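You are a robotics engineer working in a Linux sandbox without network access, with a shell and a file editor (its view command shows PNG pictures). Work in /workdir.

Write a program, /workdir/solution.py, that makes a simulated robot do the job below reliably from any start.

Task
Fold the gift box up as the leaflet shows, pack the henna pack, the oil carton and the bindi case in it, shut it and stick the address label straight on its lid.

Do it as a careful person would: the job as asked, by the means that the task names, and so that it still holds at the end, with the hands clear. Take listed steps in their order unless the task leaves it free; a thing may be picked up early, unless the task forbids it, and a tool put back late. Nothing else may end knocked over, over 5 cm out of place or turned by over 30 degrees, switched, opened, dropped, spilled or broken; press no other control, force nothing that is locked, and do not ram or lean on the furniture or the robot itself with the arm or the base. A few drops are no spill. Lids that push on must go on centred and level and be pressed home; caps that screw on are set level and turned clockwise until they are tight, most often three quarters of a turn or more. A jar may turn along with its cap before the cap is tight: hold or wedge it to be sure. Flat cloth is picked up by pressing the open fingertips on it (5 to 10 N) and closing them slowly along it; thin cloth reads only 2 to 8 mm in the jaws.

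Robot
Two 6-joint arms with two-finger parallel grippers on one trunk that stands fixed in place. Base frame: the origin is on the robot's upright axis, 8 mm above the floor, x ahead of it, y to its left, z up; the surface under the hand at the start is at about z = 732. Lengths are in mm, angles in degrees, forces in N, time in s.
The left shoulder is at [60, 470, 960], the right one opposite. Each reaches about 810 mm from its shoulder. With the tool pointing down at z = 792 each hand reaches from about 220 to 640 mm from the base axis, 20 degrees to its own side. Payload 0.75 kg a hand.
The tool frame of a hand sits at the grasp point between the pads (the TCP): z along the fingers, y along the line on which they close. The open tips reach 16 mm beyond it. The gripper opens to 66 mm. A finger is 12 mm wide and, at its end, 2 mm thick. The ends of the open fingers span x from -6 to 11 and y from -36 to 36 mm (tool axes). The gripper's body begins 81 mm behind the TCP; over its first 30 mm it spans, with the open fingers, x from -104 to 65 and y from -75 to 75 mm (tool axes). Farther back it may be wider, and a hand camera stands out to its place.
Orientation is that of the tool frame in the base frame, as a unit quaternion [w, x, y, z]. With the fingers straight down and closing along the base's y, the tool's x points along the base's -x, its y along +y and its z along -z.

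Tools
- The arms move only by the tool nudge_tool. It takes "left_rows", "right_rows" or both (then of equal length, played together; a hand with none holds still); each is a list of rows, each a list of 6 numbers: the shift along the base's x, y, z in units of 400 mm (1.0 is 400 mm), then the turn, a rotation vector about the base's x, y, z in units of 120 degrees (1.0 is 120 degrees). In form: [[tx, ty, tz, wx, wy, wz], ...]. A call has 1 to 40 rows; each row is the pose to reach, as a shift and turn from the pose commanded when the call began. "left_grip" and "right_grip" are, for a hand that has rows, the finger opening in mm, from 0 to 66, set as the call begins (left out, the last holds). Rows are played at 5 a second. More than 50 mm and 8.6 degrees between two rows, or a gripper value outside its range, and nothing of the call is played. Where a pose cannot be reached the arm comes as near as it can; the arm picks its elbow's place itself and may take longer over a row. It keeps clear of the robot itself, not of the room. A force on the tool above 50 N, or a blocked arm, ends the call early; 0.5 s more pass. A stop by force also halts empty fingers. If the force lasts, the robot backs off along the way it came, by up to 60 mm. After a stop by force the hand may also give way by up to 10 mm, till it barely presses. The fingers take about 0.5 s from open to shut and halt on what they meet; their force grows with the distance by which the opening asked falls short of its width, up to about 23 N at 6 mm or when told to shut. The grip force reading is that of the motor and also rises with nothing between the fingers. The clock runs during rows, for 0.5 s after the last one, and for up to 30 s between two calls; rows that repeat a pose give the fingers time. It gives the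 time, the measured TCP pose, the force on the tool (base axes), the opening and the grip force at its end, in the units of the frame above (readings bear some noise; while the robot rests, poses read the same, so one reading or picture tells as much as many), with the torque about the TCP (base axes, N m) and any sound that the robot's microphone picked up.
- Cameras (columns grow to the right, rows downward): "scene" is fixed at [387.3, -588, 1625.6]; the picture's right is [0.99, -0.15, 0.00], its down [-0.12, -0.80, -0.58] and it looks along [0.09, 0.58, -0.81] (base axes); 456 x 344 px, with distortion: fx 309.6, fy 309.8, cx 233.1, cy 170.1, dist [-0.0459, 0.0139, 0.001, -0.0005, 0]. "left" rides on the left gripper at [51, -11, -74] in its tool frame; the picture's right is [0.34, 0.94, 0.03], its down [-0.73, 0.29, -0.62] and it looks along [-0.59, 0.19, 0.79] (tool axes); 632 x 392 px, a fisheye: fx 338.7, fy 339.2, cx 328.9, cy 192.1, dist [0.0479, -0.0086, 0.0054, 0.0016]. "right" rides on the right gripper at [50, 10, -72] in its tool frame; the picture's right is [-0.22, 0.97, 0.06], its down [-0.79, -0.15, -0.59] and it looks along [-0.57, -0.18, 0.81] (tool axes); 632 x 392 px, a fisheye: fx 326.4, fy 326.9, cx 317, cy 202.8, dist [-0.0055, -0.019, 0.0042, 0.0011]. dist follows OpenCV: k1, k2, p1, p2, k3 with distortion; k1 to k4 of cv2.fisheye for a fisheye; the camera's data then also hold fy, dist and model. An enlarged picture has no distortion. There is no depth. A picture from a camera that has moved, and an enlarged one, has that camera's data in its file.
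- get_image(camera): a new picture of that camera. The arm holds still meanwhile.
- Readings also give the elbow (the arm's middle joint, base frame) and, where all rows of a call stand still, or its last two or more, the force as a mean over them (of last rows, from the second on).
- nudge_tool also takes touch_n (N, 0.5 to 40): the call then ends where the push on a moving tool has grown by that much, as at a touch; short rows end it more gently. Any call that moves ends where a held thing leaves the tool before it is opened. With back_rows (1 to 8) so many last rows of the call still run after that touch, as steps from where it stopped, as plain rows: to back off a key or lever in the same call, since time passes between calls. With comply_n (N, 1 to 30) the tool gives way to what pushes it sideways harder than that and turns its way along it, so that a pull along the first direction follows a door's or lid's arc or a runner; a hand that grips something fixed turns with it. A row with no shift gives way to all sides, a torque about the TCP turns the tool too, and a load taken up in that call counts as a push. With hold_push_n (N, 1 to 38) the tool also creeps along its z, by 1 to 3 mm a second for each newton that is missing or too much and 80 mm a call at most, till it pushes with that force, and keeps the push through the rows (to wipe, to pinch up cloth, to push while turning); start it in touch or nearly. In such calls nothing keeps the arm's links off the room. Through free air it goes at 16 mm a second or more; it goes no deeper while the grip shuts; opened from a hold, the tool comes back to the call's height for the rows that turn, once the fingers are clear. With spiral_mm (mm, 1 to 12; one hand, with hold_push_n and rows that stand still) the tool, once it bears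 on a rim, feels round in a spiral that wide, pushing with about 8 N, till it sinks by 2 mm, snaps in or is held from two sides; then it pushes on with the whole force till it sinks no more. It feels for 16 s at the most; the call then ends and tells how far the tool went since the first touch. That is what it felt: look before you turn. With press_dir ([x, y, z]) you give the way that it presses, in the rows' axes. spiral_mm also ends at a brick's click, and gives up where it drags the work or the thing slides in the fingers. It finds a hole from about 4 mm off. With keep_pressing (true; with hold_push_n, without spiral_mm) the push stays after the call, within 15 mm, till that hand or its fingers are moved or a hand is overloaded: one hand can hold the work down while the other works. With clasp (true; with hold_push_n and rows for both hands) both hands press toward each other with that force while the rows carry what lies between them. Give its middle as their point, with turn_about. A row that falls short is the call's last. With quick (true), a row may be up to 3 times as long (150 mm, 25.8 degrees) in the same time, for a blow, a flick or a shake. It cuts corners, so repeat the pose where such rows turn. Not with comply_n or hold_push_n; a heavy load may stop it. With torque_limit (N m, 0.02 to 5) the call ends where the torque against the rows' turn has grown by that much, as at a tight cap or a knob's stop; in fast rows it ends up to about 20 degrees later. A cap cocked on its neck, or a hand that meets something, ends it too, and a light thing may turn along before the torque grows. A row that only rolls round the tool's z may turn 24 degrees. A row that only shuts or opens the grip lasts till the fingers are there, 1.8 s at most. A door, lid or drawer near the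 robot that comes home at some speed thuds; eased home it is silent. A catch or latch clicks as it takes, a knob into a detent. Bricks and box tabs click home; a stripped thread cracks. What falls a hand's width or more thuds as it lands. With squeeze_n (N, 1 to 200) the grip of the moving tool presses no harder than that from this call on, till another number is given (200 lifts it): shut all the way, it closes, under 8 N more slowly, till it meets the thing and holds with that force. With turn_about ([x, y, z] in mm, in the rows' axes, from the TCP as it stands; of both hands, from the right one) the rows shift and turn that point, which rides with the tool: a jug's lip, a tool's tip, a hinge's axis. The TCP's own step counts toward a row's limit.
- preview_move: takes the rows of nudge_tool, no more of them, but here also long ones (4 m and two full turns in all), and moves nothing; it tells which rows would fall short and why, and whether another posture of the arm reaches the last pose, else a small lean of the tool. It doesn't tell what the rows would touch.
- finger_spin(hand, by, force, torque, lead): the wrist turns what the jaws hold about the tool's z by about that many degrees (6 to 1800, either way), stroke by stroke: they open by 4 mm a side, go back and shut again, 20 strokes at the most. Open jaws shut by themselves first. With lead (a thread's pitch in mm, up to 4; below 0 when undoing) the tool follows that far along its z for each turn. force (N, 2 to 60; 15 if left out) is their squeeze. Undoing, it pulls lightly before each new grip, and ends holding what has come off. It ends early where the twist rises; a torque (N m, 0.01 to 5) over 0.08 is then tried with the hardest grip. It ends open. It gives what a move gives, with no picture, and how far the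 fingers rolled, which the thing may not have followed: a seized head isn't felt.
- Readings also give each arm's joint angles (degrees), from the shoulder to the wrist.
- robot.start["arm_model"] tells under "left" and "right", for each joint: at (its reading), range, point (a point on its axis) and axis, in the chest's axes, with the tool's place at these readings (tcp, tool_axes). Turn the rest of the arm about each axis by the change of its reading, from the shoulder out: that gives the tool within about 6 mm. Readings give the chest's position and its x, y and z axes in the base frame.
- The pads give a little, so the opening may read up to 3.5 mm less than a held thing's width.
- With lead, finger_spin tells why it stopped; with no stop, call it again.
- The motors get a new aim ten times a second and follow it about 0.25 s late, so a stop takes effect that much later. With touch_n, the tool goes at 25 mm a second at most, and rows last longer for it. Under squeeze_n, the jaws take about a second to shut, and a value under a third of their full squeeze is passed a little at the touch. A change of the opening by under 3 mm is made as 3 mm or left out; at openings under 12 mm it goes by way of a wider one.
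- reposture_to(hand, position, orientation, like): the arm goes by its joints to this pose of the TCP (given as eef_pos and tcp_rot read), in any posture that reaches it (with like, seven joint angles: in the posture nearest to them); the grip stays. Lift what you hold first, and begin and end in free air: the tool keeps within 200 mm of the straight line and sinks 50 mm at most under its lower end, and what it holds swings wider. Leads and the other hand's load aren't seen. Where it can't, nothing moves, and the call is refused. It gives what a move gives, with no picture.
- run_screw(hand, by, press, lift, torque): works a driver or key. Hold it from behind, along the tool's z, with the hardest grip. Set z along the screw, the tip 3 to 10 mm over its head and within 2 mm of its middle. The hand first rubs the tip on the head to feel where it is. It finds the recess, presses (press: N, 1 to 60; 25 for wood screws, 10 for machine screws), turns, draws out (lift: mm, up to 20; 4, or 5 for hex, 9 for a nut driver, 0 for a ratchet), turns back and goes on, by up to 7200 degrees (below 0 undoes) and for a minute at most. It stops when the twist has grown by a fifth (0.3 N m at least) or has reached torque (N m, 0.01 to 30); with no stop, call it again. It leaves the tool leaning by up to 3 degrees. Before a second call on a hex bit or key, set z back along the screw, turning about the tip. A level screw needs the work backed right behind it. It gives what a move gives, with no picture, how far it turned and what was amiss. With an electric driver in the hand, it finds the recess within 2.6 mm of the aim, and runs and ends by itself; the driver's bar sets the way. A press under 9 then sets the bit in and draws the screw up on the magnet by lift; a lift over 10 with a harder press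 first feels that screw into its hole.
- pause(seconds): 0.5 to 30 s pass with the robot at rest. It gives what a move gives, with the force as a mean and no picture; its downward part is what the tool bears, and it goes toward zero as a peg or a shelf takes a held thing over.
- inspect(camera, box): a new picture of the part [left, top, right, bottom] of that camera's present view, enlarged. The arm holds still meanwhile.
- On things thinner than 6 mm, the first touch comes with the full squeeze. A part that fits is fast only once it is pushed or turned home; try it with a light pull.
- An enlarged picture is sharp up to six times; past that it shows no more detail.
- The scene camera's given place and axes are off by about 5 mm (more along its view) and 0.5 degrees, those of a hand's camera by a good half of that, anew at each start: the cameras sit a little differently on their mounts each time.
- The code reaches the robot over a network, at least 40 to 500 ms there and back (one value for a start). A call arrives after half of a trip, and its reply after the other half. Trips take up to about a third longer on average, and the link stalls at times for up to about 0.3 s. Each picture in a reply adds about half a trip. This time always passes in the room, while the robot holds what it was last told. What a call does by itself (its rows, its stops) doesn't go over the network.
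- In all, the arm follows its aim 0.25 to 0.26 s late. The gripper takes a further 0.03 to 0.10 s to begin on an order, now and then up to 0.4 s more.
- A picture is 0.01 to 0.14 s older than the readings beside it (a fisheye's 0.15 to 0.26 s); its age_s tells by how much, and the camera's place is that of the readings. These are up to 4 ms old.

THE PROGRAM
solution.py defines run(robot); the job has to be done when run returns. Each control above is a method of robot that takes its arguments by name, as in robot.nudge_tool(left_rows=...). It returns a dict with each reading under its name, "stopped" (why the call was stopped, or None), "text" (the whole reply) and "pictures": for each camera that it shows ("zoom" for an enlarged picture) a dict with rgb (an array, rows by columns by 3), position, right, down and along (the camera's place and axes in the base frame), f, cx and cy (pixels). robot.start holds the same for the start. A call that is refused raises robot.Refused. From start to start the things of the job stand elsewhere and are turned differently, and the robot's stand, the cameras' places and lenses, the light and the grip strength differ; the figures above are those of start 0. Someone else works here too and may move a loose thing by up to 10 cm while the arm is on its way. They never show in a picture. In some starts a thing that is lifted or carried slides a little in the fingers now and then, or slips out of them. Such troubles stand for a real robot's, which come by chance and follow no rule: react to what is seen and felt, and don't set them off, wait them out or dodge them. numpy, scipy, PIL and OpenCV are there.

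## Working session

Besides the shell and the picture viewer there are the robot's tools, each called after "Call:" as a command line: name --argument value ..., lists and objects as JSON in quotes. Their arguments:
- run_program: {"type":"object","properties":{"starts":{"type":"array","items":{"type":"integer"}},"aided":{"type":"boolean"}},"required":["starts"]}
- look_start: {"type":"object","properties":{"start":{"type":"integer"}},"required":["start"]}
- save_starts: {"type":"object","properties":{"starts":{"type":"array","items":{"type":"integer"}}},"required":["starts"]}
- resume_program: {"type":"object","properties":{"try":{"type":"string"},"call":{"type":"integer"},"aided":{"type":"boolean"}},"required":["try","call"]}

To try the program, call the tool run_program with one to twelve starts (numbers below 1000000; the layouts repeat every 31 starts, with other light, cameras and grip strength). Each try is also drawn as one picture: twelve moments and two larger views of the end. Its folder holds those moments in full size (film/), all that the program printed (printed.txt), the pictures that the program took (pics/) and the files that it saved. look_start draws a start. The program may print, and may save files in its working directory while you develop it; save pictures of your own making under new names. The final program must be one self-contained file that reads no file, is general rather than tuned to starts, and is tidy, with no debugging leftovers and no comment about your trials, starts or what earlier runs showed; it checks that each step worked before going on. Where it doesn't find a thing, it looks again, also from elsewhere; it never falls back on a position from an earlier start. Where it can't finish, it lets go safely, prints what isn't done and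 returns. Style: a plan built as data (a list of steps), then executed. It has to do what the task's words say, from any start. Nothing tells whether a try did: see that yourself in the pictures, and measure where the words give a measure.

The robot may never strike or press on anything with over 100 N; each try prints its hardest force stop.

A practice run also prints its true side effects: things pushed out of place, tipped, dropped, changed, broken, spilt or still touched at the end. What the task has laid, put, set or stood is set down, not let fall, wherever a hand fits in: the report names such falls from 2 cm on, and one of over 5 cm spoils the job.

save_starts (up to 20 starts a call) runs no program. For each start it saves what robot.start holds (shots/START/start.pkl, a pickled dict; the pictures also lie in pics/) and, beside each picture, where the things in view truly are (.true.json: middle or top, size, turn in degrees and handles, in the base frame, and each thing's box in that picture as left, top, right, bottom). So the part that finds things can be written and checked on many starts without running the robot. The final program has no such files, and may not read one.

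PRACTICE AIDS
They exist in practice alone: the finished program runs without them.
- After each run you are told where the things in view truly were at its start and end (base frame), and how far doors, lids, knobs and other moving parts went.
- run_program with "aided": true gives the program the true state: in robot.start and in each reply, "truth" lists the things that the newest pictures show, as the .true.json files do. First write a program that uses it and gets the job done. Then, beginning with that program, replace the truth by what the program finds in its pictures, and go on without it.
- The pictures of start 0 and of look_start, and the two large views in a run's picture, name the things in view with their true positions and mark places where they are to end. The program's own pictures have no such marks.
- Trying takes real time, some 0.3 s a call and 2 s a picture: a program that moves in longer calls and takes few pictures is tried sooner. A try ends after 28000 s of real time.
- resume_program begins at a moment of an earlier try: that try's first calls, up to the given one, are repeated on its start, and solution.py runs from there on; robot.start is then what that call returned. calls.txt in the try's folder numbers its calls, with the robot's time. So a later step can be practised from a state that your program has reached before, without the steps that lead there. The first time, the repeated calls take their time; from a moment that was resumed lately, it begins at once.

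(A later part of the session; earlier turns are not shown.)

Call:
run_program --starts '[0,2,4,6,9,14]' --aided true

```text
start 0: the program ran to its end; ended at 221 s after 137 calls; force stops 0; side effects: none; picture: runs/056_start0/film.png
truly, at the start (base frame, mm): gift box middle [367.0, 45.0, 734.0], turned -72.0 degrees; henna pack middle [540.0, 341.0, 749.0], turned 67.0 degrees; gift box inside top [371.0, 46.0, 735.0], turned -72.0 degrees; oil carton middle [470.0, 352.0, 752.0], turned 85.0 degrees; bindi case middle [412.0, 369.0, 748.0], turned 121.0 degrees; address label middle [425.0, -357.0, 808.0], turned -62.0 degrees; gift box right front ear middle [326.0, -80.0, 734.0], turned to -0.0 degrees (shut 90.0, open 0.0); gift box right outer wall middle [402.0, -65.0, 734.0], turned to -0.0 degrees (shut 90.0, open 0.0); gift box right wall top middle [411.0, -93.0, 734.0], turned to -0.0 degrees (shut 90.0, open 0.0); gift box right inner wall middle [419.0, -121.0, 734.0], turned to -0.0 degrees (shut 90.0, open 0.0); gift box front wall middle [293.0, 22.0, 734.0], turned to 0.0 degrees (shut 90.0, open 0.0); gift box right back ear middle [472.0, -34.0, 734.0], turned to 0.0 degrees (shut 90.0, open 0.0); gift box back wall middle [441.0, 69.0, 734.0], turned to -0.0 degrees (shut 90.0, open 0.0); gift box left inner wall middle [314.0, 211.0, 734.0], turned to -0.0 degrees (shut 90.0, open 0.0); gift box right lid wing middle [544.0, 0.0, 734.0], turned to 0.0 degrees (shut 90.0, open 0.0); gift box left wall top middle [323.0, 183.0, 734.0], turned to -0.0 degrees (shut 90.0, open 0.0)
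truly, at the end (base frame, mm): gift box middle [367.0, 45.0, 734.0], turned -73.0 degrees; henna pack middle [540.0, 341.0, 749.0], turned 67.0 degrees; gift box inside top [371.0, 46.0, 735.0], turned -73.0 degrees; oil carton middle [470.0, 352.0, 752.0], turned 85.0 degrees; bindi case middle [412.0, 369.0, 748.0], turned 121.0 degrees; address label middle [425.0, -357.0, 808.0], turned -62.0 degrees; gift box left inner wall middle [315.0, 211.0, 734.0], turned to -0.0 degrees (shut 90.0, open 0.0); gift box left wall top middle [323.0, 183.0, 734.0], turned to 0.4 degrees (shut 90.0, open 0.0); gift box right inner wall middle [419.0, -121.0, 734.0], turned to -0.0 degrees (shut 90.0, open 0.0); gift box right front ear middle [326.0, -80.0, 734.0], turned to 0.0 degrees (shut 90.0, open 0.0); gift box left outer wall middle [332.0, 155.0, 734.0], turned to 0.0 degrees (shut 90.0, open 0.0); gift box right wall top middle [410.0, -93.0, 734.0], turned to 0.2 degrees (shut 90.0, open 0.0); gift box left back ear middle [408.0, 170.0, 734.0], turned to -0.0 degrees (shut 90.0, open 0.0); gift box right outer wall middle [401.0, -65.0, 734.0], turned to -0.0 degrees (shut 90.0, open 0.0); gift box left front ear middle [262.0, 124.0, 734.0], turned to 0.0 degrees (shut 90.0, open 0.0); gift box left lid wing middle [486.0, 183.0, 734.0], turned to 0.0 degrees (shut 90.0, open 0.0)
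truly, parts that move: gift box right front ear turns from 90 (shut) to 0 (open) degrees: -0 at the start, -0 to -0 on the way, 0 at the end; gift box right outer wall turns from 90 (shut) to 0 (open) degrees: -0 at the start, -0 to -0 on the way, -0 at the end; gift box right wall top turns from 90 (shut) to 0 (open) degrees: -0 at the start, -0 to 0.2 on the way, 0.2 at the end; gift box right inner wall turns from 90 (shut) to 0 (open) degrees: -0 at the start, -0 to -0 on the way, -0 at the end; gift box front wall turns from 90 (shut) to 0 (open) degrees: 0 at the start, 0 to 0 on the way, 0 at the end; gift box right back ear turns from 90 (shut) to 0 (open) degrees: 0 at the start, 0 to 0 on the way, 0 at the end; gift box back wall turns from 90 (shut) to 0 (open) degrees: -0 at the start, -0 to -0 on the way, -0 at the end; gift box left inner wall turns from 90 (shut) to 0 (open) degrees: -0 at the start, -0 to -0 on the way, -0 at the end
FAILED 3 its check failed

start 2: the program ran to its end; ended at 696 s after 311 calls; force stops 2, the hardest at 54 N; side effects: none; picture: runs/056_start2/film.png
truly, at the start (base frame, mm): gift box middle [312.0, -44.0, 734.0], turned -92.0 degrees; henna pack middle [542.0, 218.0, 749.0], turned 53.0 degrees; gift box inside top [316.0, -44.0, 736.0], turned -92.0 degrees; oil carton middle [458.0, 249.0, 752.0], turned 137.0 degrees; bindi case middle [383.0, 272.0, 748.0], turned -21.0 degrees; address label middle [319.0, -390.0, 808.0], turned -98.0 degrees; gift box left inner wall middle [319.0, 129.0, 734.0], turned to -0.0 degrees (shut 90.0, open 0.0); gift box left wall top middle [318.0, 100.0, 734.0], turned to -0.0 degrees (shut 90.0, open 0.0); gift board middle [457.0, 234.0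, 737.0], turned -110.0 degrees; gift box left back ear middle [393.0, 60.0, 734.0], turned to 0.0 degrees (shut 90.0, open 0.0); gift box left outer wall middle [317.0, 71.0, 734.0], turned to -0.0 degrees (shut 90.0, open 0.0); gift box left lid wing middle [471.0, 46.0, 734.0], turned to 0.0 degrees (shut 90.0, open 0.0); gift box left front ear middle [240.0, 66.0, 734.0], turned to -0.0 degrees (shut 90.0, open 0.0); gift box back wall middle [391.0, -47.0, 734.0], turned to -0.0 degrees (shut 90.0, open 0.0); gift box lid middle [467.0, -50.0, 734.0], turned to -0.0 degrees (shut 90.0, open 0.0); gift box front wall middle [235.0, -42.0, 734.0], turned to 0.0 degrees (shut 90.0, open 0.0)
truly, at the end (base frame, mm): gift box middle [389.0, -43.0, 734.0], turned -93.0 degrees; henna pack middle [542.0, 218.0, 749.0], turned 53.0 degrees; gift box inside top [393.0, -43.0, 736.0], turned -93.0 degrees; oil carton middle [458.0, 249.0, 752.0], turned 137.0 degrees; bindi case middle [383.0, 272.0, 748.0], turned -21.0 degrees; address label middle [319.0, -390.0, 808.0], turned -98.0 degrees; gift box right inner wall middle [384.0, -154.0, 796.0], turned to 17.3 degrees (shut 90.0, open 0.0); gift box right wall top middle [383.0, -170.0, 772.0], turned to 69.2 degrees (shut 90.0, open 0.0); gift box right lid wing middle [454.0, -142.0, 836.0], turned to -1.3 degrees (shut 90.0, open 0.0); gift box left lid wing middle [467.0, 49.0, 836.0], turned to -13.8 degrees (shut 90.0, open 0.0); gift box left inner wall middle [397.0, 131.0, 736.0], turned to 0.6 degrees (shut 90.0, open 0.0); gift box right outer wall middle [384.0, -151.0, 752.0], turned to 40.7 degrees (shut 90.0, open 0.0); gift box right front ear middle [352.0, -127.0, 763.0], turned to 89.3 degrees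 (shut 90.0, open 0.0); gift box left wall top middle [396.0, 102.0, 735.0], turned to 0.9 degrees (shut 90.0, open 0.0); gift box left front ear middle [360.0, 45.0, 762.0], turned to 85.1 degrees (shut 90.0, open 0.0); gift box right back ear middle [419.0, -130.0, 763.0], turned to 88.5 degrees (shut 90.0, open 0.0)
truly, parts that move: gift box left inner wall turns from 90 (shut) to 0 (open) degrees: -0 at the start, -0 to 0.6 on the way, 0.6 at the end; gift box left wall top turns from 90 (shut) to 0 (open) degrees: -0 at the start, -0.6 to 0.9 on the way, 0.9 at the end; gift box left back ear turns from 90 (shut) to 0 (open) degrees: 0 at the start, -5.6 to 145.5 on the way, 86.2 at the end; gift box left outer wall turns from 90 (shut) to 0 (open) degrees: -0 at the start, -0.7 to 1.4 on the way, 0.8 at the end; gift box left lid wing turns from 90 (shut) to 0 (open) degrees: 0 at the start, -28.1 to 0 on the way, -13.8 at the end; gift box left front ear turns from 90 (shut) to 0 (open) degrees: -0 at the start, -3.4 to 158.6 on the way, 85.1 at the end; gift box back wall turns from 90 (shut) to 0 (open) degrees: -0 at the start, -0 to 112.5 on the way, 80.5 at the end; gift box lid turns from 90 (shut) to 0 (open) degrees: -0 at the start, -1.9 to 13.6 on the way, -0.7 at the end
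Trouble at 'roll in the right side wall': a hand ran into something.
Trouble at 'roll in the right side wall': a hand ran into something.
FAILED 12 its check failed

start 4: the program ran to its end; ended at 261 s after 146 calls; force stops 0; side effects: none; picture: runs/056_start4/film.png
truly, at the start (base frame, mm): gift box middle [319.0, -152.0, 733.0], turned -83.0 degrees; henna pack middle [439.0, 193.0, 747.0], turned -153.0 degrees; gift box inside top [323.0, -152.0, 734.0], turned -83.0 degrees; oil carton middle [421.0, 252.0, 751.0], turned 56.0 degrees; bindi case middle [354.0, 344.0, 746.0], turned -85.0 degrees; address label middle [396.0, -400.0, 806.0], turned -120.0 degrees; gift box back wall middle [396.0, -143.0, 733.0], turned to -0.0 degrees (shut 90.0, open 0.0); gift box right back ear middle [407.0, -250.0, 733.0], turned to 0.0 degrees (shut 90.0, open 0.0); gift board middle [404.0, 267.0, 735.0], turned -155.0 degrees; gift box lid middle [472.0, -134.0, 733.0], turned to -0.0 degrees (shut 90.0, open 0.0); gift box right outer wall middle [332.0, -267.0, 733.0], turned to -0.0 degrees (shut 90.0, open 0.0); gift box right lid wing middle [484.0, -230.0, 733.0], turned to 0.0 degrees (shut 90.0, open 0.0); gift box left back ear middle [382.0, -37.0, 733.0], turned to 0.0 degrees (shut 90.0, open 0.0); gift box right wall top middle [335.0, -296.0, 733.0], turned to -0.0 degrees (shut 90.0, open 0.0); gift box front wall middle [241.0, -161.0, 733.0], turned to 0.0 degrees (shut 90.0, open 0.0); gift box left lid wing middle [462.0, -39.0, 733.0], turned to 0.0 degrees (shut 90.0, open 0.0)
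truly, at the end (base frame, mm): gift box middle [415.0, -81.0, 733.0], turned -80.0 degrees; henna pack middle [439.0, 193.0, 747.0], turned -153.0 degrees; gift box inside top [419.0, -80.0, 734.0], turned -80.0 degrees; oil carton middle [421.0, 252.0, 751.0], turned 56.0 degrees; bindi case middle [354.0, 344.0, 746.0], turned -85.0 degrees; address label middle [396.0, -400.0, 806.0], turned -120.0 degrees; gift box left inner wall middle [385.0, 90.0, 733.0], turned to -0.0 degrees (shut 90.0, open 0.0); gift box left wall top middle [390.0, 62.0, 733.0], turned to 0.1 degrees (shut 90.0, open 0.0); gift box right inner wall middle [445.0, -252.0, 733.0], turned to 0.0 degrees (shut 90.0, open 0.0); gift box right wall top middle [440.0, -224.0, 733.0], turned to 0.2 degrees (shut 90.0, open 0.0); gift box left outer wall middle [395.0, 32.0, 733.0], turned to 0.0 degrees (shut 90.0, open 0.0); gift box right front ear middle [358.0, -200.0, 733.0], turned to 0.0 degrees (shut 90.0, open 0.0); gift box right outer wall middle [435.0, -194.0, 733.0], turned to 0.1 degrees (shut 90.0, open 0.0); gift box left front ear middle [321.0, 11.0, 733.0], turned to 0.0 degrees (shut 90.0, open 0.0); gift box left back ear middle [472.0, 38.0, 733.0], turned to 0.1 degrees (shut 90.0, open 0.0); label feeder middle [434.0, -422.0, 769.0], turned -120.0 degrees
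truly, parts that move: gift box back wall turns from 90 (shut) to 0 (open) degrees: -0 at the start, -0 to -0 on the way, 0 at the end; gift box right back ear turns from 90 (shut) to 0 (open) degrees: 0 at the start, 0 to 0.1 on the way, 0.1 at the end; gift box lid turns from 90 (shut) to 0 (open) degrees: -0 at the start, -0 to -0 on the way, -0 at the end; gift box right outer wall turns from 90 (shut) to 0 (open) degrees: -0 at the start, -0 to 0.3 on the way, 0.1 at the end; gift box right lid wing turns from 90 (shut) to 0 (open) degrees: 0 at the start, 0 to 0 on the way, 0 at the end; gift box left back ear turns from 90 (shut) to 0 (open) degrees: 0 at the start, 0 to 0.1 on the way, 0.1 at the end; gift box right wall top turns from 90 (shut) to 0 (open) degrees: -0 at the start, -0 to 0.2 on the way, 0.2 at the end; gift box front wall turns from 90 (shut) to 0 (open) degrees: 0 at the start, 0 to 1.2 on the way, 0 at the end
FAILED 4 its check failed

start 6: the program ran to its end; ended at 264 s after 141 calls; force stops 0; side effects: none; picture: runs/056_start6/film.png
truly, at the start (base frame, mm): gift box middle [293.0, -26.0, 736.0], turned -83.0 degrees; henna pack middle [431.0, 285.0, 751.0], turned 56.0 degrees; gift box inside top [297.0, -26.0, 737.0], turned -83.0 degrees; oil carton middle [380.0, 329.0, 753.0], turned 7.0 degrees; bindi case middle [370.0, 414.0, 752.0], turned 83.0 degrees; address label middle [292.0, -371.0, 810.0], turned -116.0 degrees; gift box back wall middle [371.0, -17.0, 736.0], turned to -0.0 degrees (shut 90.0, open 0.0); gift box right back ear middle [383.0, -123.0, 736.0], turned to 0.0 degrees (shut 90.0, open 0.0); gift box right outer wall middle [307.0, -140.0, 736.0], turned to -0.0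 degrees (shut 90.0, open 0.0); gift box lid middle [446.0, -7.0, 736.0], turned to -0.0 degrees (shut 90.0, open 0.0); gift box right wall top middle [311.0, -170.0, 736.0], turned to -0.0 degrees (shut 90.0, open 0.0); gift box front wall middle [216.0, -36.0, 736.0], turned to 0.0 degrees (shut 90.0, open 0.0); gift box right lid wing middle [459.0, -102.0, 736.0], turned to 0.0 degrees (shut 90.0, open 0.0); gift box left back ear middle [356.0, 90.0, 736.0], turned to 0.0 degrees (shut 90.0, open 0.0); gift box right front ear middle [230.0, -142.0, 736.0], turned to -0.0 degrees (shut 90.0, open 0.0); gift box left outer wall middle [279.0, 88.0, 736.0], turned to -0.0 degrees (shut 90.0, open 0.0)
truly, at the end (base frame, mm): gift box middle [372.0, -20.0, 736.0], turned -94.0 degrees; henna pack middle [431.0, 285.0, 751.0], turned 56.0 degrees; gift box inside top [376.0, -21.0, 737.0], turned -94.0 degrees; oil carton middle [380.0, 329.0, 753.0], turned 7.0 degrees; bindi case middle [370.0, 414.0, 752.0], turned 83.0 degrees; address label middle [292.0, -371.0, 810.0], turned -116.0 degrees; gift box left inner wall middle [384.0, 153.0, 736.0], turned to -0.0 degrees (shut 90.0, open 0.0); gift box right inner wall middle [360.0, -194.0, 736.0], turned to -0.0 degrees (shut 90.0, open 0.0); gift box left wall top middle [382.0, 124.0, 736.0], turned to 0.2 degrees (shut 90.0, open 0.0); gift box right wall top middle [362.0, -165.0, 736.0], turned to 0.2 degrees (shut 90.0, open 0.0); gift box left outer wall middle [380.0, 94.0, 736.0], turned to 0.1 degrees (shut 90.0, open 0.0); gift box right outer wall middle [364.0, -135.0, 736.0], turned to 0.0 degrees (shut 90.0, open 0.0); gift box right front ear middle [288.0, -122.0, 738.0], turned to 0.0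 degrees (shut 90.0, open 0.0); gift box left front ear middle [303.0, 92.0, 738.0], turned to 0.0 degrees (shut 90.0, open 0.0); gift box left back ear middle [456.0, 81.0, 736.0], turned to 0.0 degrees (shut 90.0, open 0.0); gift box right back ear middle [441.0, -133.0, 736.0], turned to 0.1 degrees (shut 90.0, open 0.0)
truly, parts that move: gift box back wall turns from 90 (shut) to 0 (open) degrees: -0 at the start, -0 to -0 on the way, 0 at the end; gift box right back ear turns from 90 (shut) to 0 (open) degrees: 0 at the start, 0 to 0.1 on the way, 0.1 at the end; gift box right outer wall turns from 90 (shut) to 0 (open) degrees: -0 at the start, -0 to -0 on the way, 0 at the end; gift box lid turns from 90 (shut) to 0 (open) degrees: -0 at the start, -0 to -0 on the way, -0 at the end; gift box right wall top turns from 90 (shut) to 0 (open) degrees: -0 at the start, -0 to 0.2 on the way, 0.2 at the end; gift box front wall turns from 90 (shut) to 0 (open) degrees: 0 at the start, 0 to 4.2 on the way, 4.2 at the end; gift box right lid wing turns from 90 (shut) to 0 (open) degrees: 0 at the start, 0 to 0 on the way, 0 at the end; gift box left back ear turns from 90 (shut) to 0 (open) degrees: 0 at the start, 0 to 0 on the way, 0 at the end
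FAILED 4 its check failed

start 9: the program ran to its end; ended at 729 s after 323 calls; force stops 1, the hardest at 50 N; side effects: none; picture: runs/056_start9/film.png
truly, at the start (base frame, mm): gift box middle [356.0, 79.0, 750.0], turned -119.0 degrees; henna pack middle [260.0, 308.0, 765.0], turned -14.0 degrees; gift box inside top [360.0, 77.0, 752.0], turned -119.0 degrees; oil carton middle [314.0, 393.0, 767.0], turned -103.0 degrees; bindi case middle [326.0, 472.0, 764.0], turned -25.0 degrees; address label middle [417.0, -300.0, 824.0], turned -65.0 degrees; gift box right outer wall middle [301.0, -22.0, 750.0], turned to -0.0 degrees (shut 90.0, open 0.0); gift box right wall top middle [287.0, -48.0, 750.0], turned to -0.0 degrees (shut 90.0, open 0.0); gift box right front ear middle [238.0, 22.0, 750.0], turned to -0.0 degrees (shut 90.0, open 0.0); gift box right inner wall middle [273.0, -74.0, 750.0], turned to 0.0 degrees (shut 90.0, open 0.0); gift box right back ear middle [372.0, -52.0, 750.0], turned to 0.0 degrees (shut 90.0, open 0.0); gift box front wall middle [288.0, 116.0, 750.0], turned to 0.0 degrees (shut 90.0, open 0.0); gift box back wall middle [425.0, 42.0, 750.0], turned to -0.0 degrees (shut 90.0, open 0.0); gift board middle [287.0, 398.0, 752.0], turned 172.0 degrees; gift box right lid wing middle [446.0, -80.0, 750.0], turned to 0.0 degrees (shut 90.0, open 0.0); gift box lid middle [492.0, 5.0, 750.0], turned to -0.0 degrees (shut 90.0, open 0.0)
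truly, at the end (base frame, mm): gift box middle [400.0, 60.0, 750.0], turned -97.0 degrees; henna pack middle [260.0, 308.0, 765.0], turned -14.0 degrees; gift box inside top [404.0, 60.0, 752.0], turned -97.0 degrees; oil carton middle [314.0, 393.0, 767.0], turned -103.0 degrees; bindi case middle [326.0, 472.0, 764.0], turned -25.0 degrees; address label middle [417.0, -300.0, 824.0], turned -65.0 degrees; gift box right inner wall middle [385.0, -61.0, 785.0], turned to 34.6 degrees (shut 90.0, open 0.0); gift box left lid wing middle [480.0, 147.0, 852.0], turned to -1.4 degrees (shut 90.0, open 0.0); gift box right wall top middle [382.0, -79.0, 763.0], turned to 87.7 degrees (shut 90.0, open 0.0); gift box left inner wall middle [421.0, 233.0, 752.0], turned to -0.0 degrees (shut 90.0, open 0.0); gift box right lid wing middle [460.0, -44.0, 852.0], turned to -10.5 degrees (shut 90.0, open 0.0); gift box left wall top middle [417.0, 204.0, 751.0], turned to 1.1 degrees (shut 90.0, open 0.0); gift box left front ear middle [377.0, 145.0, 778.0], turned to 99.1 degrees (shut 90.0, open 0.0); gift box left back ear middle [444.0, 142.0, 779.0], turned to 84.9 degrees (shut 90.0, open 0.0); gift box left outer wall middle [414.0, 174.0, 751.0], turned to 0.7 degrees (shut 90.0, open 0.0); gift box right front ear middle [357.0, -21.0, 778.0], turned to 88.9 degrees (shut 90.0, open 0.0)
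truly, parts that move: gift box right outer wall turns from 90 (shut) to 0 (open) degrees: -0 at the start, -4.9 to 90.3 on the way, 10.4 at the end; gift box right wall top turns from 90 (shut) to 0 (open) degrees: -0 at the start, -0.7 to 152.4 on the way, 87.7 at the end; gift box right front ear turns from 90 (shut) to 0 (open) degrees: -0 at the start, -6.8 to 162.2 on the way, 88.9 at the end; gift box right inner wall turns from 90 (shut) to 0 (open) degrees: 0 at the start, -0.3 to 116.4 on the way, 34.6 at the end; gift box right back ear turns from 90 (shut) to 0 (open) degrees: 0 at the start, -5.4 to 147.4 on the way, 87.9 at the end; gift box front wall turns from 90 (shut) to 0 (open) degrees: 0 at the start, 0 to 137.9 on the way, 82.1 at the end; gift box back wall turns from 90 (shut) to 0 (open) degrees: -0 at the start, -0 to 111.4 on the way, 80.8 at the end; gift box right lid wing turns from 90 (shut) to 0 (open) degrees: 0 at the start, -23.1 to 0 on the way, -10.5 at the end
Trouble at 'roll in the right side wall': a hand ran into something.
FAILED 12 its check failed

start 14: the program ran to its end; ended at 409 s after 205 calls; force stops 1, the hardest at 54 N; side effects: none; picture: runs/056_start14/film.png
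truly, at the start (base frame, mm): gift box middle [341.0, -29.0, 750.0], turned -71.0 degrees; henna pack middle [282.0, 467.0, 766.0], turned 71.0 degrees; gift box inside top [345.0, -28.0, 752.0], turned -71.0 degrees; oil carton middle [354.0, 431.0, 768.0], turned -33.0 degrees; bindi case middle [417.0, 366.0, 764.0], turned -45.0 degrees; address label middle [436.0, -293.0, 824.0], turned -54.0 degrees; gift box back wall middle [415.0, -4.0, 750.0], turned to -0.0 degrees (shut 90.0, open 0.0); gift box front wall middle [267.0, -54.0, 750.0], turned to 0.0 degrees (shut 90.0, open 0.0); gift box left outer wall middle [304.0, 80.0, 750.0], turned to -0.0 degrees (shut 90.0, open 0.0); gift box right outer wall middle [378.0, -138.0, 750.0], turned to -0.0 degrees (shut 90.0, open 0.0); gift box left back ear middle [379.0, 97.0, 750.0], turned to 0.0 degrees (shut 90.0, open 0.0); gift box right back ear middle [448.0, -106.0, 750.0], turned to 0.0 degrees (shut 90.0, open 0.0); gift box left front ear middle [234.0, 48.0, 750.0], turned to -0.0 degrees (shut 90.0, open 0.0); gift box right front ear middle [303.0, -155.0, 750.0], turned to -0.0 degrees (shut 90.0, open 0.0); gift box lid middle [487.0, 21.0, 750.0], turned to -0.0 degrees (shut 90.0, open 0.0); gift box left wall top middle [294.0, 108.0, 750.0], turned to -0.0 degrees (shut 90.0, open 0.0)
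truly, at the end (base frame, mm): gift box middle [399.0, 55.0, 798.0], turned -113.0 degrees; henna pack middle [282.0, 467.0, 766.0], turned 71.0 degrees; gift box inside top [401.0, 54.0, 795.0], turned -113.0 degrees; oil carton middle [354.0, 431.0, 768.0], turned -33.0 degrees; bindi case middle [417.0, 366.0, 764.0], turned -45.0 degrees; address label middle [436.0, -293.0, 824.0], turned -54.0 degrees; gift box right front ear middle [354.0, -42.0, 865.0], turned to -6.0 degrees (shut 90.0, open 0.0); gift box right inner wall middle [333.0, -106.0, 799.0], turned to 1.3 degrees (shut 90.0, open 0.0); gift box right wall top middle [343.0, -79.0, 799.0], turned to 1.2 degrees (shut 90.0, open 0.0); gift box left front ear middle [444.0, 151.0, 859.0], turned to 17.1 degrees (shut 90.0, open 0.0); gift box right outer wall middle [354.0, -51.0, 799.0], turned to 1.0 degrees (shut 90.0, open 0.0); gift box left wall top middle [456.0, 188.0, 799.0], turned to 0.9 degrees (shut 90.0, open 0.0); gift box left outer wall middle [444.0, 160.0, 799.0], turned to 0.7 degrees (shut 90.0, open 0.0); gift box left inner wall middle [468.0, 214.0, 799.0], turned to -0.0 degrees (shut 90.0, open 0.0); gift box right back ear middle [397.0, -61.0, 752.0], turned to 0.2 degrees (shut 90.0, open 0.0); gift box front wall middle [398.0, 55.0, 864.0], turned to 68.1 degrees (shut 90.0, open 0.0)
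truly, parts that move: gift box back wall turns from 90 (shut) to 0 (open) degrees: -0 at the start, -0 to 111.3 on the way, 72.1 at the end; gift box front wall turns from 90 (shut) to 0 (open) degrees: 0 at the start, 0 to 137.8 on the way, 68.1 at the end; gift box left outer wall turns from 90 (shut) to 0 (open) degrees: -0 at the start, -3.9 to 0.7 on the way, 0.7 at the end; gift box right outer wall turns from 90 (shut) to 0 (open) degrees: -0 at the start, -0.5 to 2.4 on the way, 1 at the end; gift box left back ear turns from 90 (shut) to 0 (open) degrees: 0 at the start, -1 to 147.1 on the way, 87.6 at the end; gift box right back ear turns from 90 (shut) to 0 (open) degrees: 0 at the start, -5.8 to 0.2 on the way, 0.2 at the end; gift box left front ear turns from 90 (shut) to 0 (open) degrees: -0 at the start, -6.6 to 36.5 on the way, 17.1 at the end; gift box right front ear turns from 90 (shut) to 0 (open) degrees: -0 at the start, -9.5 to -0 on the way, -6 at the end
Trouble at 'fold in the left ears': a hand ran into something.
FAILED 8 the box does not look as it should
```

```bash
cd /workdir; ./S 056 '^(####|  seen|  place|  found|  survey 4|  miss)' 120 | sed 's/#### \([0-9]*\).*/#\1/' | tr '\n' ' ' | sed 's/==/\n==/g; s/ #/\n #/g; s/  */ /g; s/\. / /g; s/\.\]/]/g'
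```

```text
== 056_start0 s3 call 67 t 94 cpu 5
 #0
 #1 found gift board err [-1.8 -0.7 0.5] -0.6 [-14.5 -14.1 -0 ]
 #2 found address label err [ 0 -0.3 -2.6] 0.2 [-0 0.3 0.2]
 #3 seen [369 42] 17.1 err [-0.2 -1 ] -0.1 place [375 40 735.44] 0 cost 2 now 50 survey 4 663 of 713 seen [368 44] 17.0 err [-0.5 0.4] -0.1 place [375 40 735.44] 0 cost 2 now 51 seen [368 44] 17.1 err [-0.6 0.2] -0.1 place [375 40 735.44] 0 cost 2 now 51 survey 4 663 of 710 seen [368 43] 17.0 err [-0.5 -0.1] -0.1 place [375 40 735.44] 0 cost 2 now 50 seen [369 43] 17.0 err [-0.2 -0.3] -0.1 place [375 40 735.44] 0 cost 2 now 50 survey 4 661 of 712 seen [369 44] 17.0 err [-0.3 0.2] -0.0 place [375 40 735.44] 0 cost 2 now 50 
== 056_start2 s12 call 231 t 532 cpu 24
 #0
 #1 found gift board err [ 0.1 1.3 -0.5] 0.2 [-13.4 -14.6 -0 ]
 #2 found address label err [-0.3 1.1 1.2] -0.4 [-0.3 0 0.2]
 #3 seen [307 -46] -2.1 err [-0.8 -1.8] 0.1 place [369 -45 733.47] -4 cost 11 now 118 seen [367 -44] -3.3 err [-0.8 -1.2] -0.1 place [369 -45 733.47] -4 cost 11 now 13
 #4 miss [-6.94 -0.02 -2.84] seen [368 -43] -2.8 err [-1 -0.6] -0.1 F 30/31
 #5 seen [368 -43] -2.7 err [-0.6 -0.9] -0.0 F 81/81
 #6 miss [-0.6 -3.41 -0.75] seen [370 -42] -1.2 err [-0.6 -1.2] -0.0 B 63/62 Lw 0/-14
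 #7 seen [370 -42] -1.2 err [-0.6 -0.7] -0.1 B 79/62 Lw 0/-14
 #8 seen [381 -51] -3.5 err [-1 -0.5] 0.1 Lfe 96/94 Lbe 89/87 Lw 0/-14
 #9 seen [380 -50] -3.8 err [-1 -0.5] 0.0 Lw 0/-14 Rfe 101/97 Rbe 92/88
 #10 seen [381 -50] -3.9 err [-0.9 -0.5] -0.0 F 81/81 B 81/81 Lw 0/-14
 #11 miss [-1 -4.6 0.39] seen [380 -49] -3.9 err [-1.3 0.3] 0.0 Lw 0/-14 Ro 49/41 Rt 0/18
 #12 seen [381 -49] -3.8 err [-0.6 -0 ] 0.1 Lw 0/-14 Rfe 101/90 Ro 54/52 Rt 33/44 Ri 75/65 seen [383 -42] -2.8 err [-0.8 2.3] -0.1 Lfe 96/83 Lw 0/-14 Rfe 101/89 Rbe 92/87 Ro 40/42 Rt 60/69 Ri 26/17 seen [383 -43] -2.8 err [-0.7 0.1] -0.1 Lfe 96/85 Lw 0/-14 Rfe 101/89 Ro 40/41 Rt 73/69 Ri 15/17 
== 056_start4 s4 call 87 t 134 cpu 8
 #0
 #1 found gift board err [-2 -2 0.5] 0.4 [-15 -15.9 -0 ]
 #2 found address label err [-0.2 1.4 0.4] -0.1 [0.2 0.5 0.2]
 #3 seen [ 322 -159] 6.2 err [-0.5 -1.4] -0.1 place [375 -90 732.72] -8 cost 23 now 310 seen [377 -94] -6.5 err [-1 -1.1] 0.1 place [375 -90 732.72] -8 cost 23 now 35
 #4 miss [ 8.28 4.46 -2.09] seen [387 -92] -2.7 err [-1.3 0.4] 0.0 F -2/0 miss [ 7.97 3.58 -0.41] seen [403 -91] 3.6 err [-0.8 -0.3] 0.0 F -1/0 miss [6.99 3.99 0.43] seen [419 -87] 9.6 err [-1.2 -0.7] 0.1 F -1/0 
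== 056_start6 s4 call 87 t 143 cpu 7
 #0
 #1 found gift board err [-1.4 0.9 -0.5] 0.1 [-13.9 -13.3 -1 ]
 #2 found address label err [-1.6 0.3 -0.9] 0.3 [0.1 0.1 0.2]
 #3 seen [299 -23] 7.9 err [-0.7 -0.5] 0.0 place [375 -15 735.98] -8 cost 5 now 165 seen [371 -17] -7.0 err [-0.2 -0.3] -0.0 place [375 -15 735.98] -8 cost 5 now 12
 #4 miss [11.4 5.33 -1.94] seen [372 -17] -6.2 err [-0.7 -0.5] -0.0 F -1/0 miss [11.53 6.01 -1.96] seen [375 -16] -4.6 err [-1.1 -0.4] -0.0 F -1/0 miss [11.32 5.65 -1.91] seen [377 -16] -3.3 err [-1 -0.5] -0.0 F 4/4 
== 056_start9 s12 call 232 t 540 cpu 24
 #0
 #1 found gift board err [1 0.5 0.5] -0.3 [-14.9 -12.8 0 ]
 #2 found address label err [-2.6 1.2 -1.1] 0.2 [-0.2 -0 0.2]
 #3 seen [358 76] -28.7 err [-0.4 1 ] 0.0 place [375 40 750.4] 0 cost 2 now 123 seen [375 45] -4.0 err [-0.8 0.4] -0.0 place [375 40 750.4] 0 cost 2 now 10
 #4 miss [-1.14 1.28 -0.75] seen [377 45] -4.9 err [-0.7 0.5] -0.1 F 34/35
 #5 seen [377 44] -4.9 err [-0.4 0.2] -0.0 F 82/82
 #6 miss [-0.28 -4.26 -2.97] seen [378 42] -6.1 err [-0.5 -0.3] 0.1 B 62/62 Rw 0/-10
 #7 seen [378 42] -6.1 err [-0.7 -0.4] -0.1 B 79/81 Rw 0/-10
 #8 seen [383 40] -7.1 err [-1 1.1] 0.1 Lfe 99/99 Lbe 88/85 Rw 0/-10
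 #9 seen [383 39] -7.3 err [-1.3 0.9] -0.0 Rfe 99/97 Rbe 89/88 Rw 0/-10
 #10 seen [383 39] -7.5 err [-1.4 0.7] -0.1 F 83/82 B 81/81 Rw 0/-10
 #11 miss [-0.05 -0.12 -0.64] seen [383 39] -7.5 err [-1.9 0.3] -0.2 Rw 0/-10 Ro 47/39 Rt 0/19 Ri 0/4
 #12 seen [383 39] -7.7 err [-1.5 1.1] -0.3 Rfe 99/90 Rw 0/-10 Ro 62/52 Rt 25/44 Ri 74/65 seen [392 47] -7.3 err [-1.6 0.6] -0.0 Rfe 99/89 Rw 0/-10 Ro 44/45 Rt 66/51 Ri 34/52 seen [400 56] -7.2 err [-1.9 0 ] -0.2 Rfe 99/89 Rw 0/-10 Ro 16/10 Rt 84/88 Ri 34/35 
== 056_start14 s8 call 177 t 344 cpu 16
 #0
 #1 found gift board err [-5.3 -1.7 -0.5] 0.4 [-23.4 -17.7 0 ]
 #2 found address label err [-0.8 1.6 -1.5] 0.0 [0 0.1 0.2]
 #3 seen [337 -34] 18.4 err [-1.1 -0.5] -0.1 place [375 50 746.32] 0 cost 2 now 322 seen [376 36] 4.6 err [-0.3 0.9] -0.3 place [375 50 746.32] 0 cost 2 now 41 seen [376 35] 4.6 err [-0.7 0.4] -0.3 place [375 50 746.32] 0 cost 2 now 42 seen [375 43] 2.1 err [-0.5 0.4] -0.3 place [375 50 746.32] 0 cost 2 now 13
 #4 miss [-3.57 2.32 -2.32] seen [377 43] 1.4 err [0.2 0.2] -0.4 F 31/32
 #5 seen [377 43] 1.4 err [-0.6 0.3] -0.3 F 82/82
 #6 miss [-0.42 -3.18 2.36] seen [379 41] 0.2 err [-0.2 -0.1] -0.4 B 62/61 Rw 0/-11
 #7 seen [380 42] 0.4 err [ 0.1 -1 ] -0.3 B 79/81 Rw 0/-11
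 #8 survey 4 -359 of 556 seen [380 42] 0.4 err [-26.7 -4.5] 23.6 F 82/68 B 79/72 Lfe 0/17 Lbe 0/88 Rfe 0/-6 Rw 0/-8 12:17 
```

```bash
cd /workdir && wc -l src/*.py && cat build.py && cat dev/full.py && cat S L
```

```text
  161 src/10_geometry.py
  184 src/20_motion.py
  190 src/30_vision.py
   40 src/35_model.py
  103 src/37_track.py
   92 src/38_things.py
   90 src/40_calibrate.py
   16 src/45_needs.py
  126 src/50_job.py
   93 src/52_look.py
   61 src/54_place.py
  249 src/56_fold.py
  178 src/60_pack.py
   70 src/65_label.py
   83 src/70_plan.py
 1736 total
import sys,glob,base64,zlib,re
src=''.join(open(f).read() for f in sorted(glob.glob('/workdir/src/*.py')))
if sys.argv[1]=='final':
    out='\n'.join(l for l in src.split('\n') if not l.endswith('# DEV'))
else:
    st=''
    if len(sys.argv)>2:
        d=sorted(glob.glob('/workdir/runs/'+sys.argv[2]+'*'))[0]; import pickle; raw=pickle.load(open(f'{d}/states.pkl','rb'))[sys.argv[3]]
        st=base64.b64encode(zlib.compress(raw)).decode()
        import pickle; print('resume',d,'call',pickle.loads(raw)['calls'])
    out=src+open('/workdir/dev/model.py').read()+open('/workdir/dev/hooks.py').read()+open('/workdir/dev/survey.py').read()+'\nSTATE=%r\n'%st+open('/workdir/dev/'+sys.argv[1]+'.py').read()
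compile(out,'solution.py','exec'); open('/workdir/solution.py','w').write(out)
FIRST,STOP=None,99
def tbox(): return true_box(Dev.truth,Dev.fresh,Dev.truth['gift box']['centre'][2]-1.5)
_survey=Job.survey
def _s(job,expected):
    q=Dev.quiet; Dev.quiet=True
    try: _survey(job,expected)
    finally:
        Dev.quiet=q
        if 'gift box' in Dev.truth:
            b,A=tbox(); b=compose(job.G,b)
            log('  seen',job.box[0][:2].round(),'%.1f'%yaw_of(job.box),'err',(job.box[0]-b[0])[:2].round(1),'%.1f'%(yaw_of(job.box)-yaw_of(b)),' '.join('%s %.0f/%.0f'%(SHORT[TNAME[k]],v,A.get(k,-99)) for k,v in job.angles.items() if k in TNAME and (k in expected or abs(v-A.get(k,v))>4)))
        else: log('  seen',job.box[0][:2].round(),'%.1f'%yaw_of(job.box),' '.join('%s %.0f'%(SHORT[TNAME[k]],v) for k,v in job.angles.items() if k in expected or k in('front','back','lid')))
Job.survey=_s
_find=Job.find
def _f(job,name):
    q=Dev.quiet; Dev.quiet=True
    try: b=_find(job,name)
    finally: Dev.quiet=q
    if name in Dev.truth:
        t=true_block(name); p=compose(job.G,t.pose); log('  found',name,'err',apply(invert(p),b.pose[0]).round(1),'%.1f'%wrap(yaw_of(b.pose)-yaw_of(p),180),(b.size-t.size).round(1))
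    return b
Job.find=_f
def experiment(job):
    plan=make_plan(job); Dev.quiet=not hasattr(job,'step')
    for i in range(getattr(job,'step',0) if FIRST is None else FIRST,min(STOP,len(plan))):
        job.step=i; checkpoint('s%d'%i); log('####',i,plan[i].title)
        try: carry_out(job,plan[i])
        except Failed as e:
            log('FAILED',i,traceback.format_exc()); print('FAILED',i,e)
            if job.box: snap('failed')
            return
        if i==0:
            Dev.quiet=False
            if Dev.truth: job.G=compose(job.box,invert(tbox()[0]))
    job.step=i+1; checkpoint('s%d'%(i+1)); snap('end'); job.rest(HANDS); print('OK')
#!/bin/bash
# summary of a batch: ./S 056 [pattern]
cd /workdir; for d in $(ls -dv runs/${1}*); do echo "== ${d#runs/} $(grep '^== check' $d/log.txt | tail -1 | cut -d' ' -f3-9)"; grep -E "${2:-^(CHECK|FAILED|Failed|.*Error|solution.Failed|__main__.Failed)}" $d/log.txt | cut -c1-${3:-170}; done; date +%H:%M
#!/bin/bash
# show log of the latest (or given) run and montage its snaps
cd /workdir; D=$(ls -d runs/${1}* | tail -1); echo $D; date +%H:%M
grep -v '^  File\|^    ' $D/log.txt | tail -${2:-60} | cut -c1-${3:-260}
ls $D/s[0-9]*.png >/dev/null 2>&1 && python3 mont.py pics/m.png ${COLS:-4} ${W:-440} 0 $(ls $D/s[0-9]*.png | tail -${N:-16})
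```

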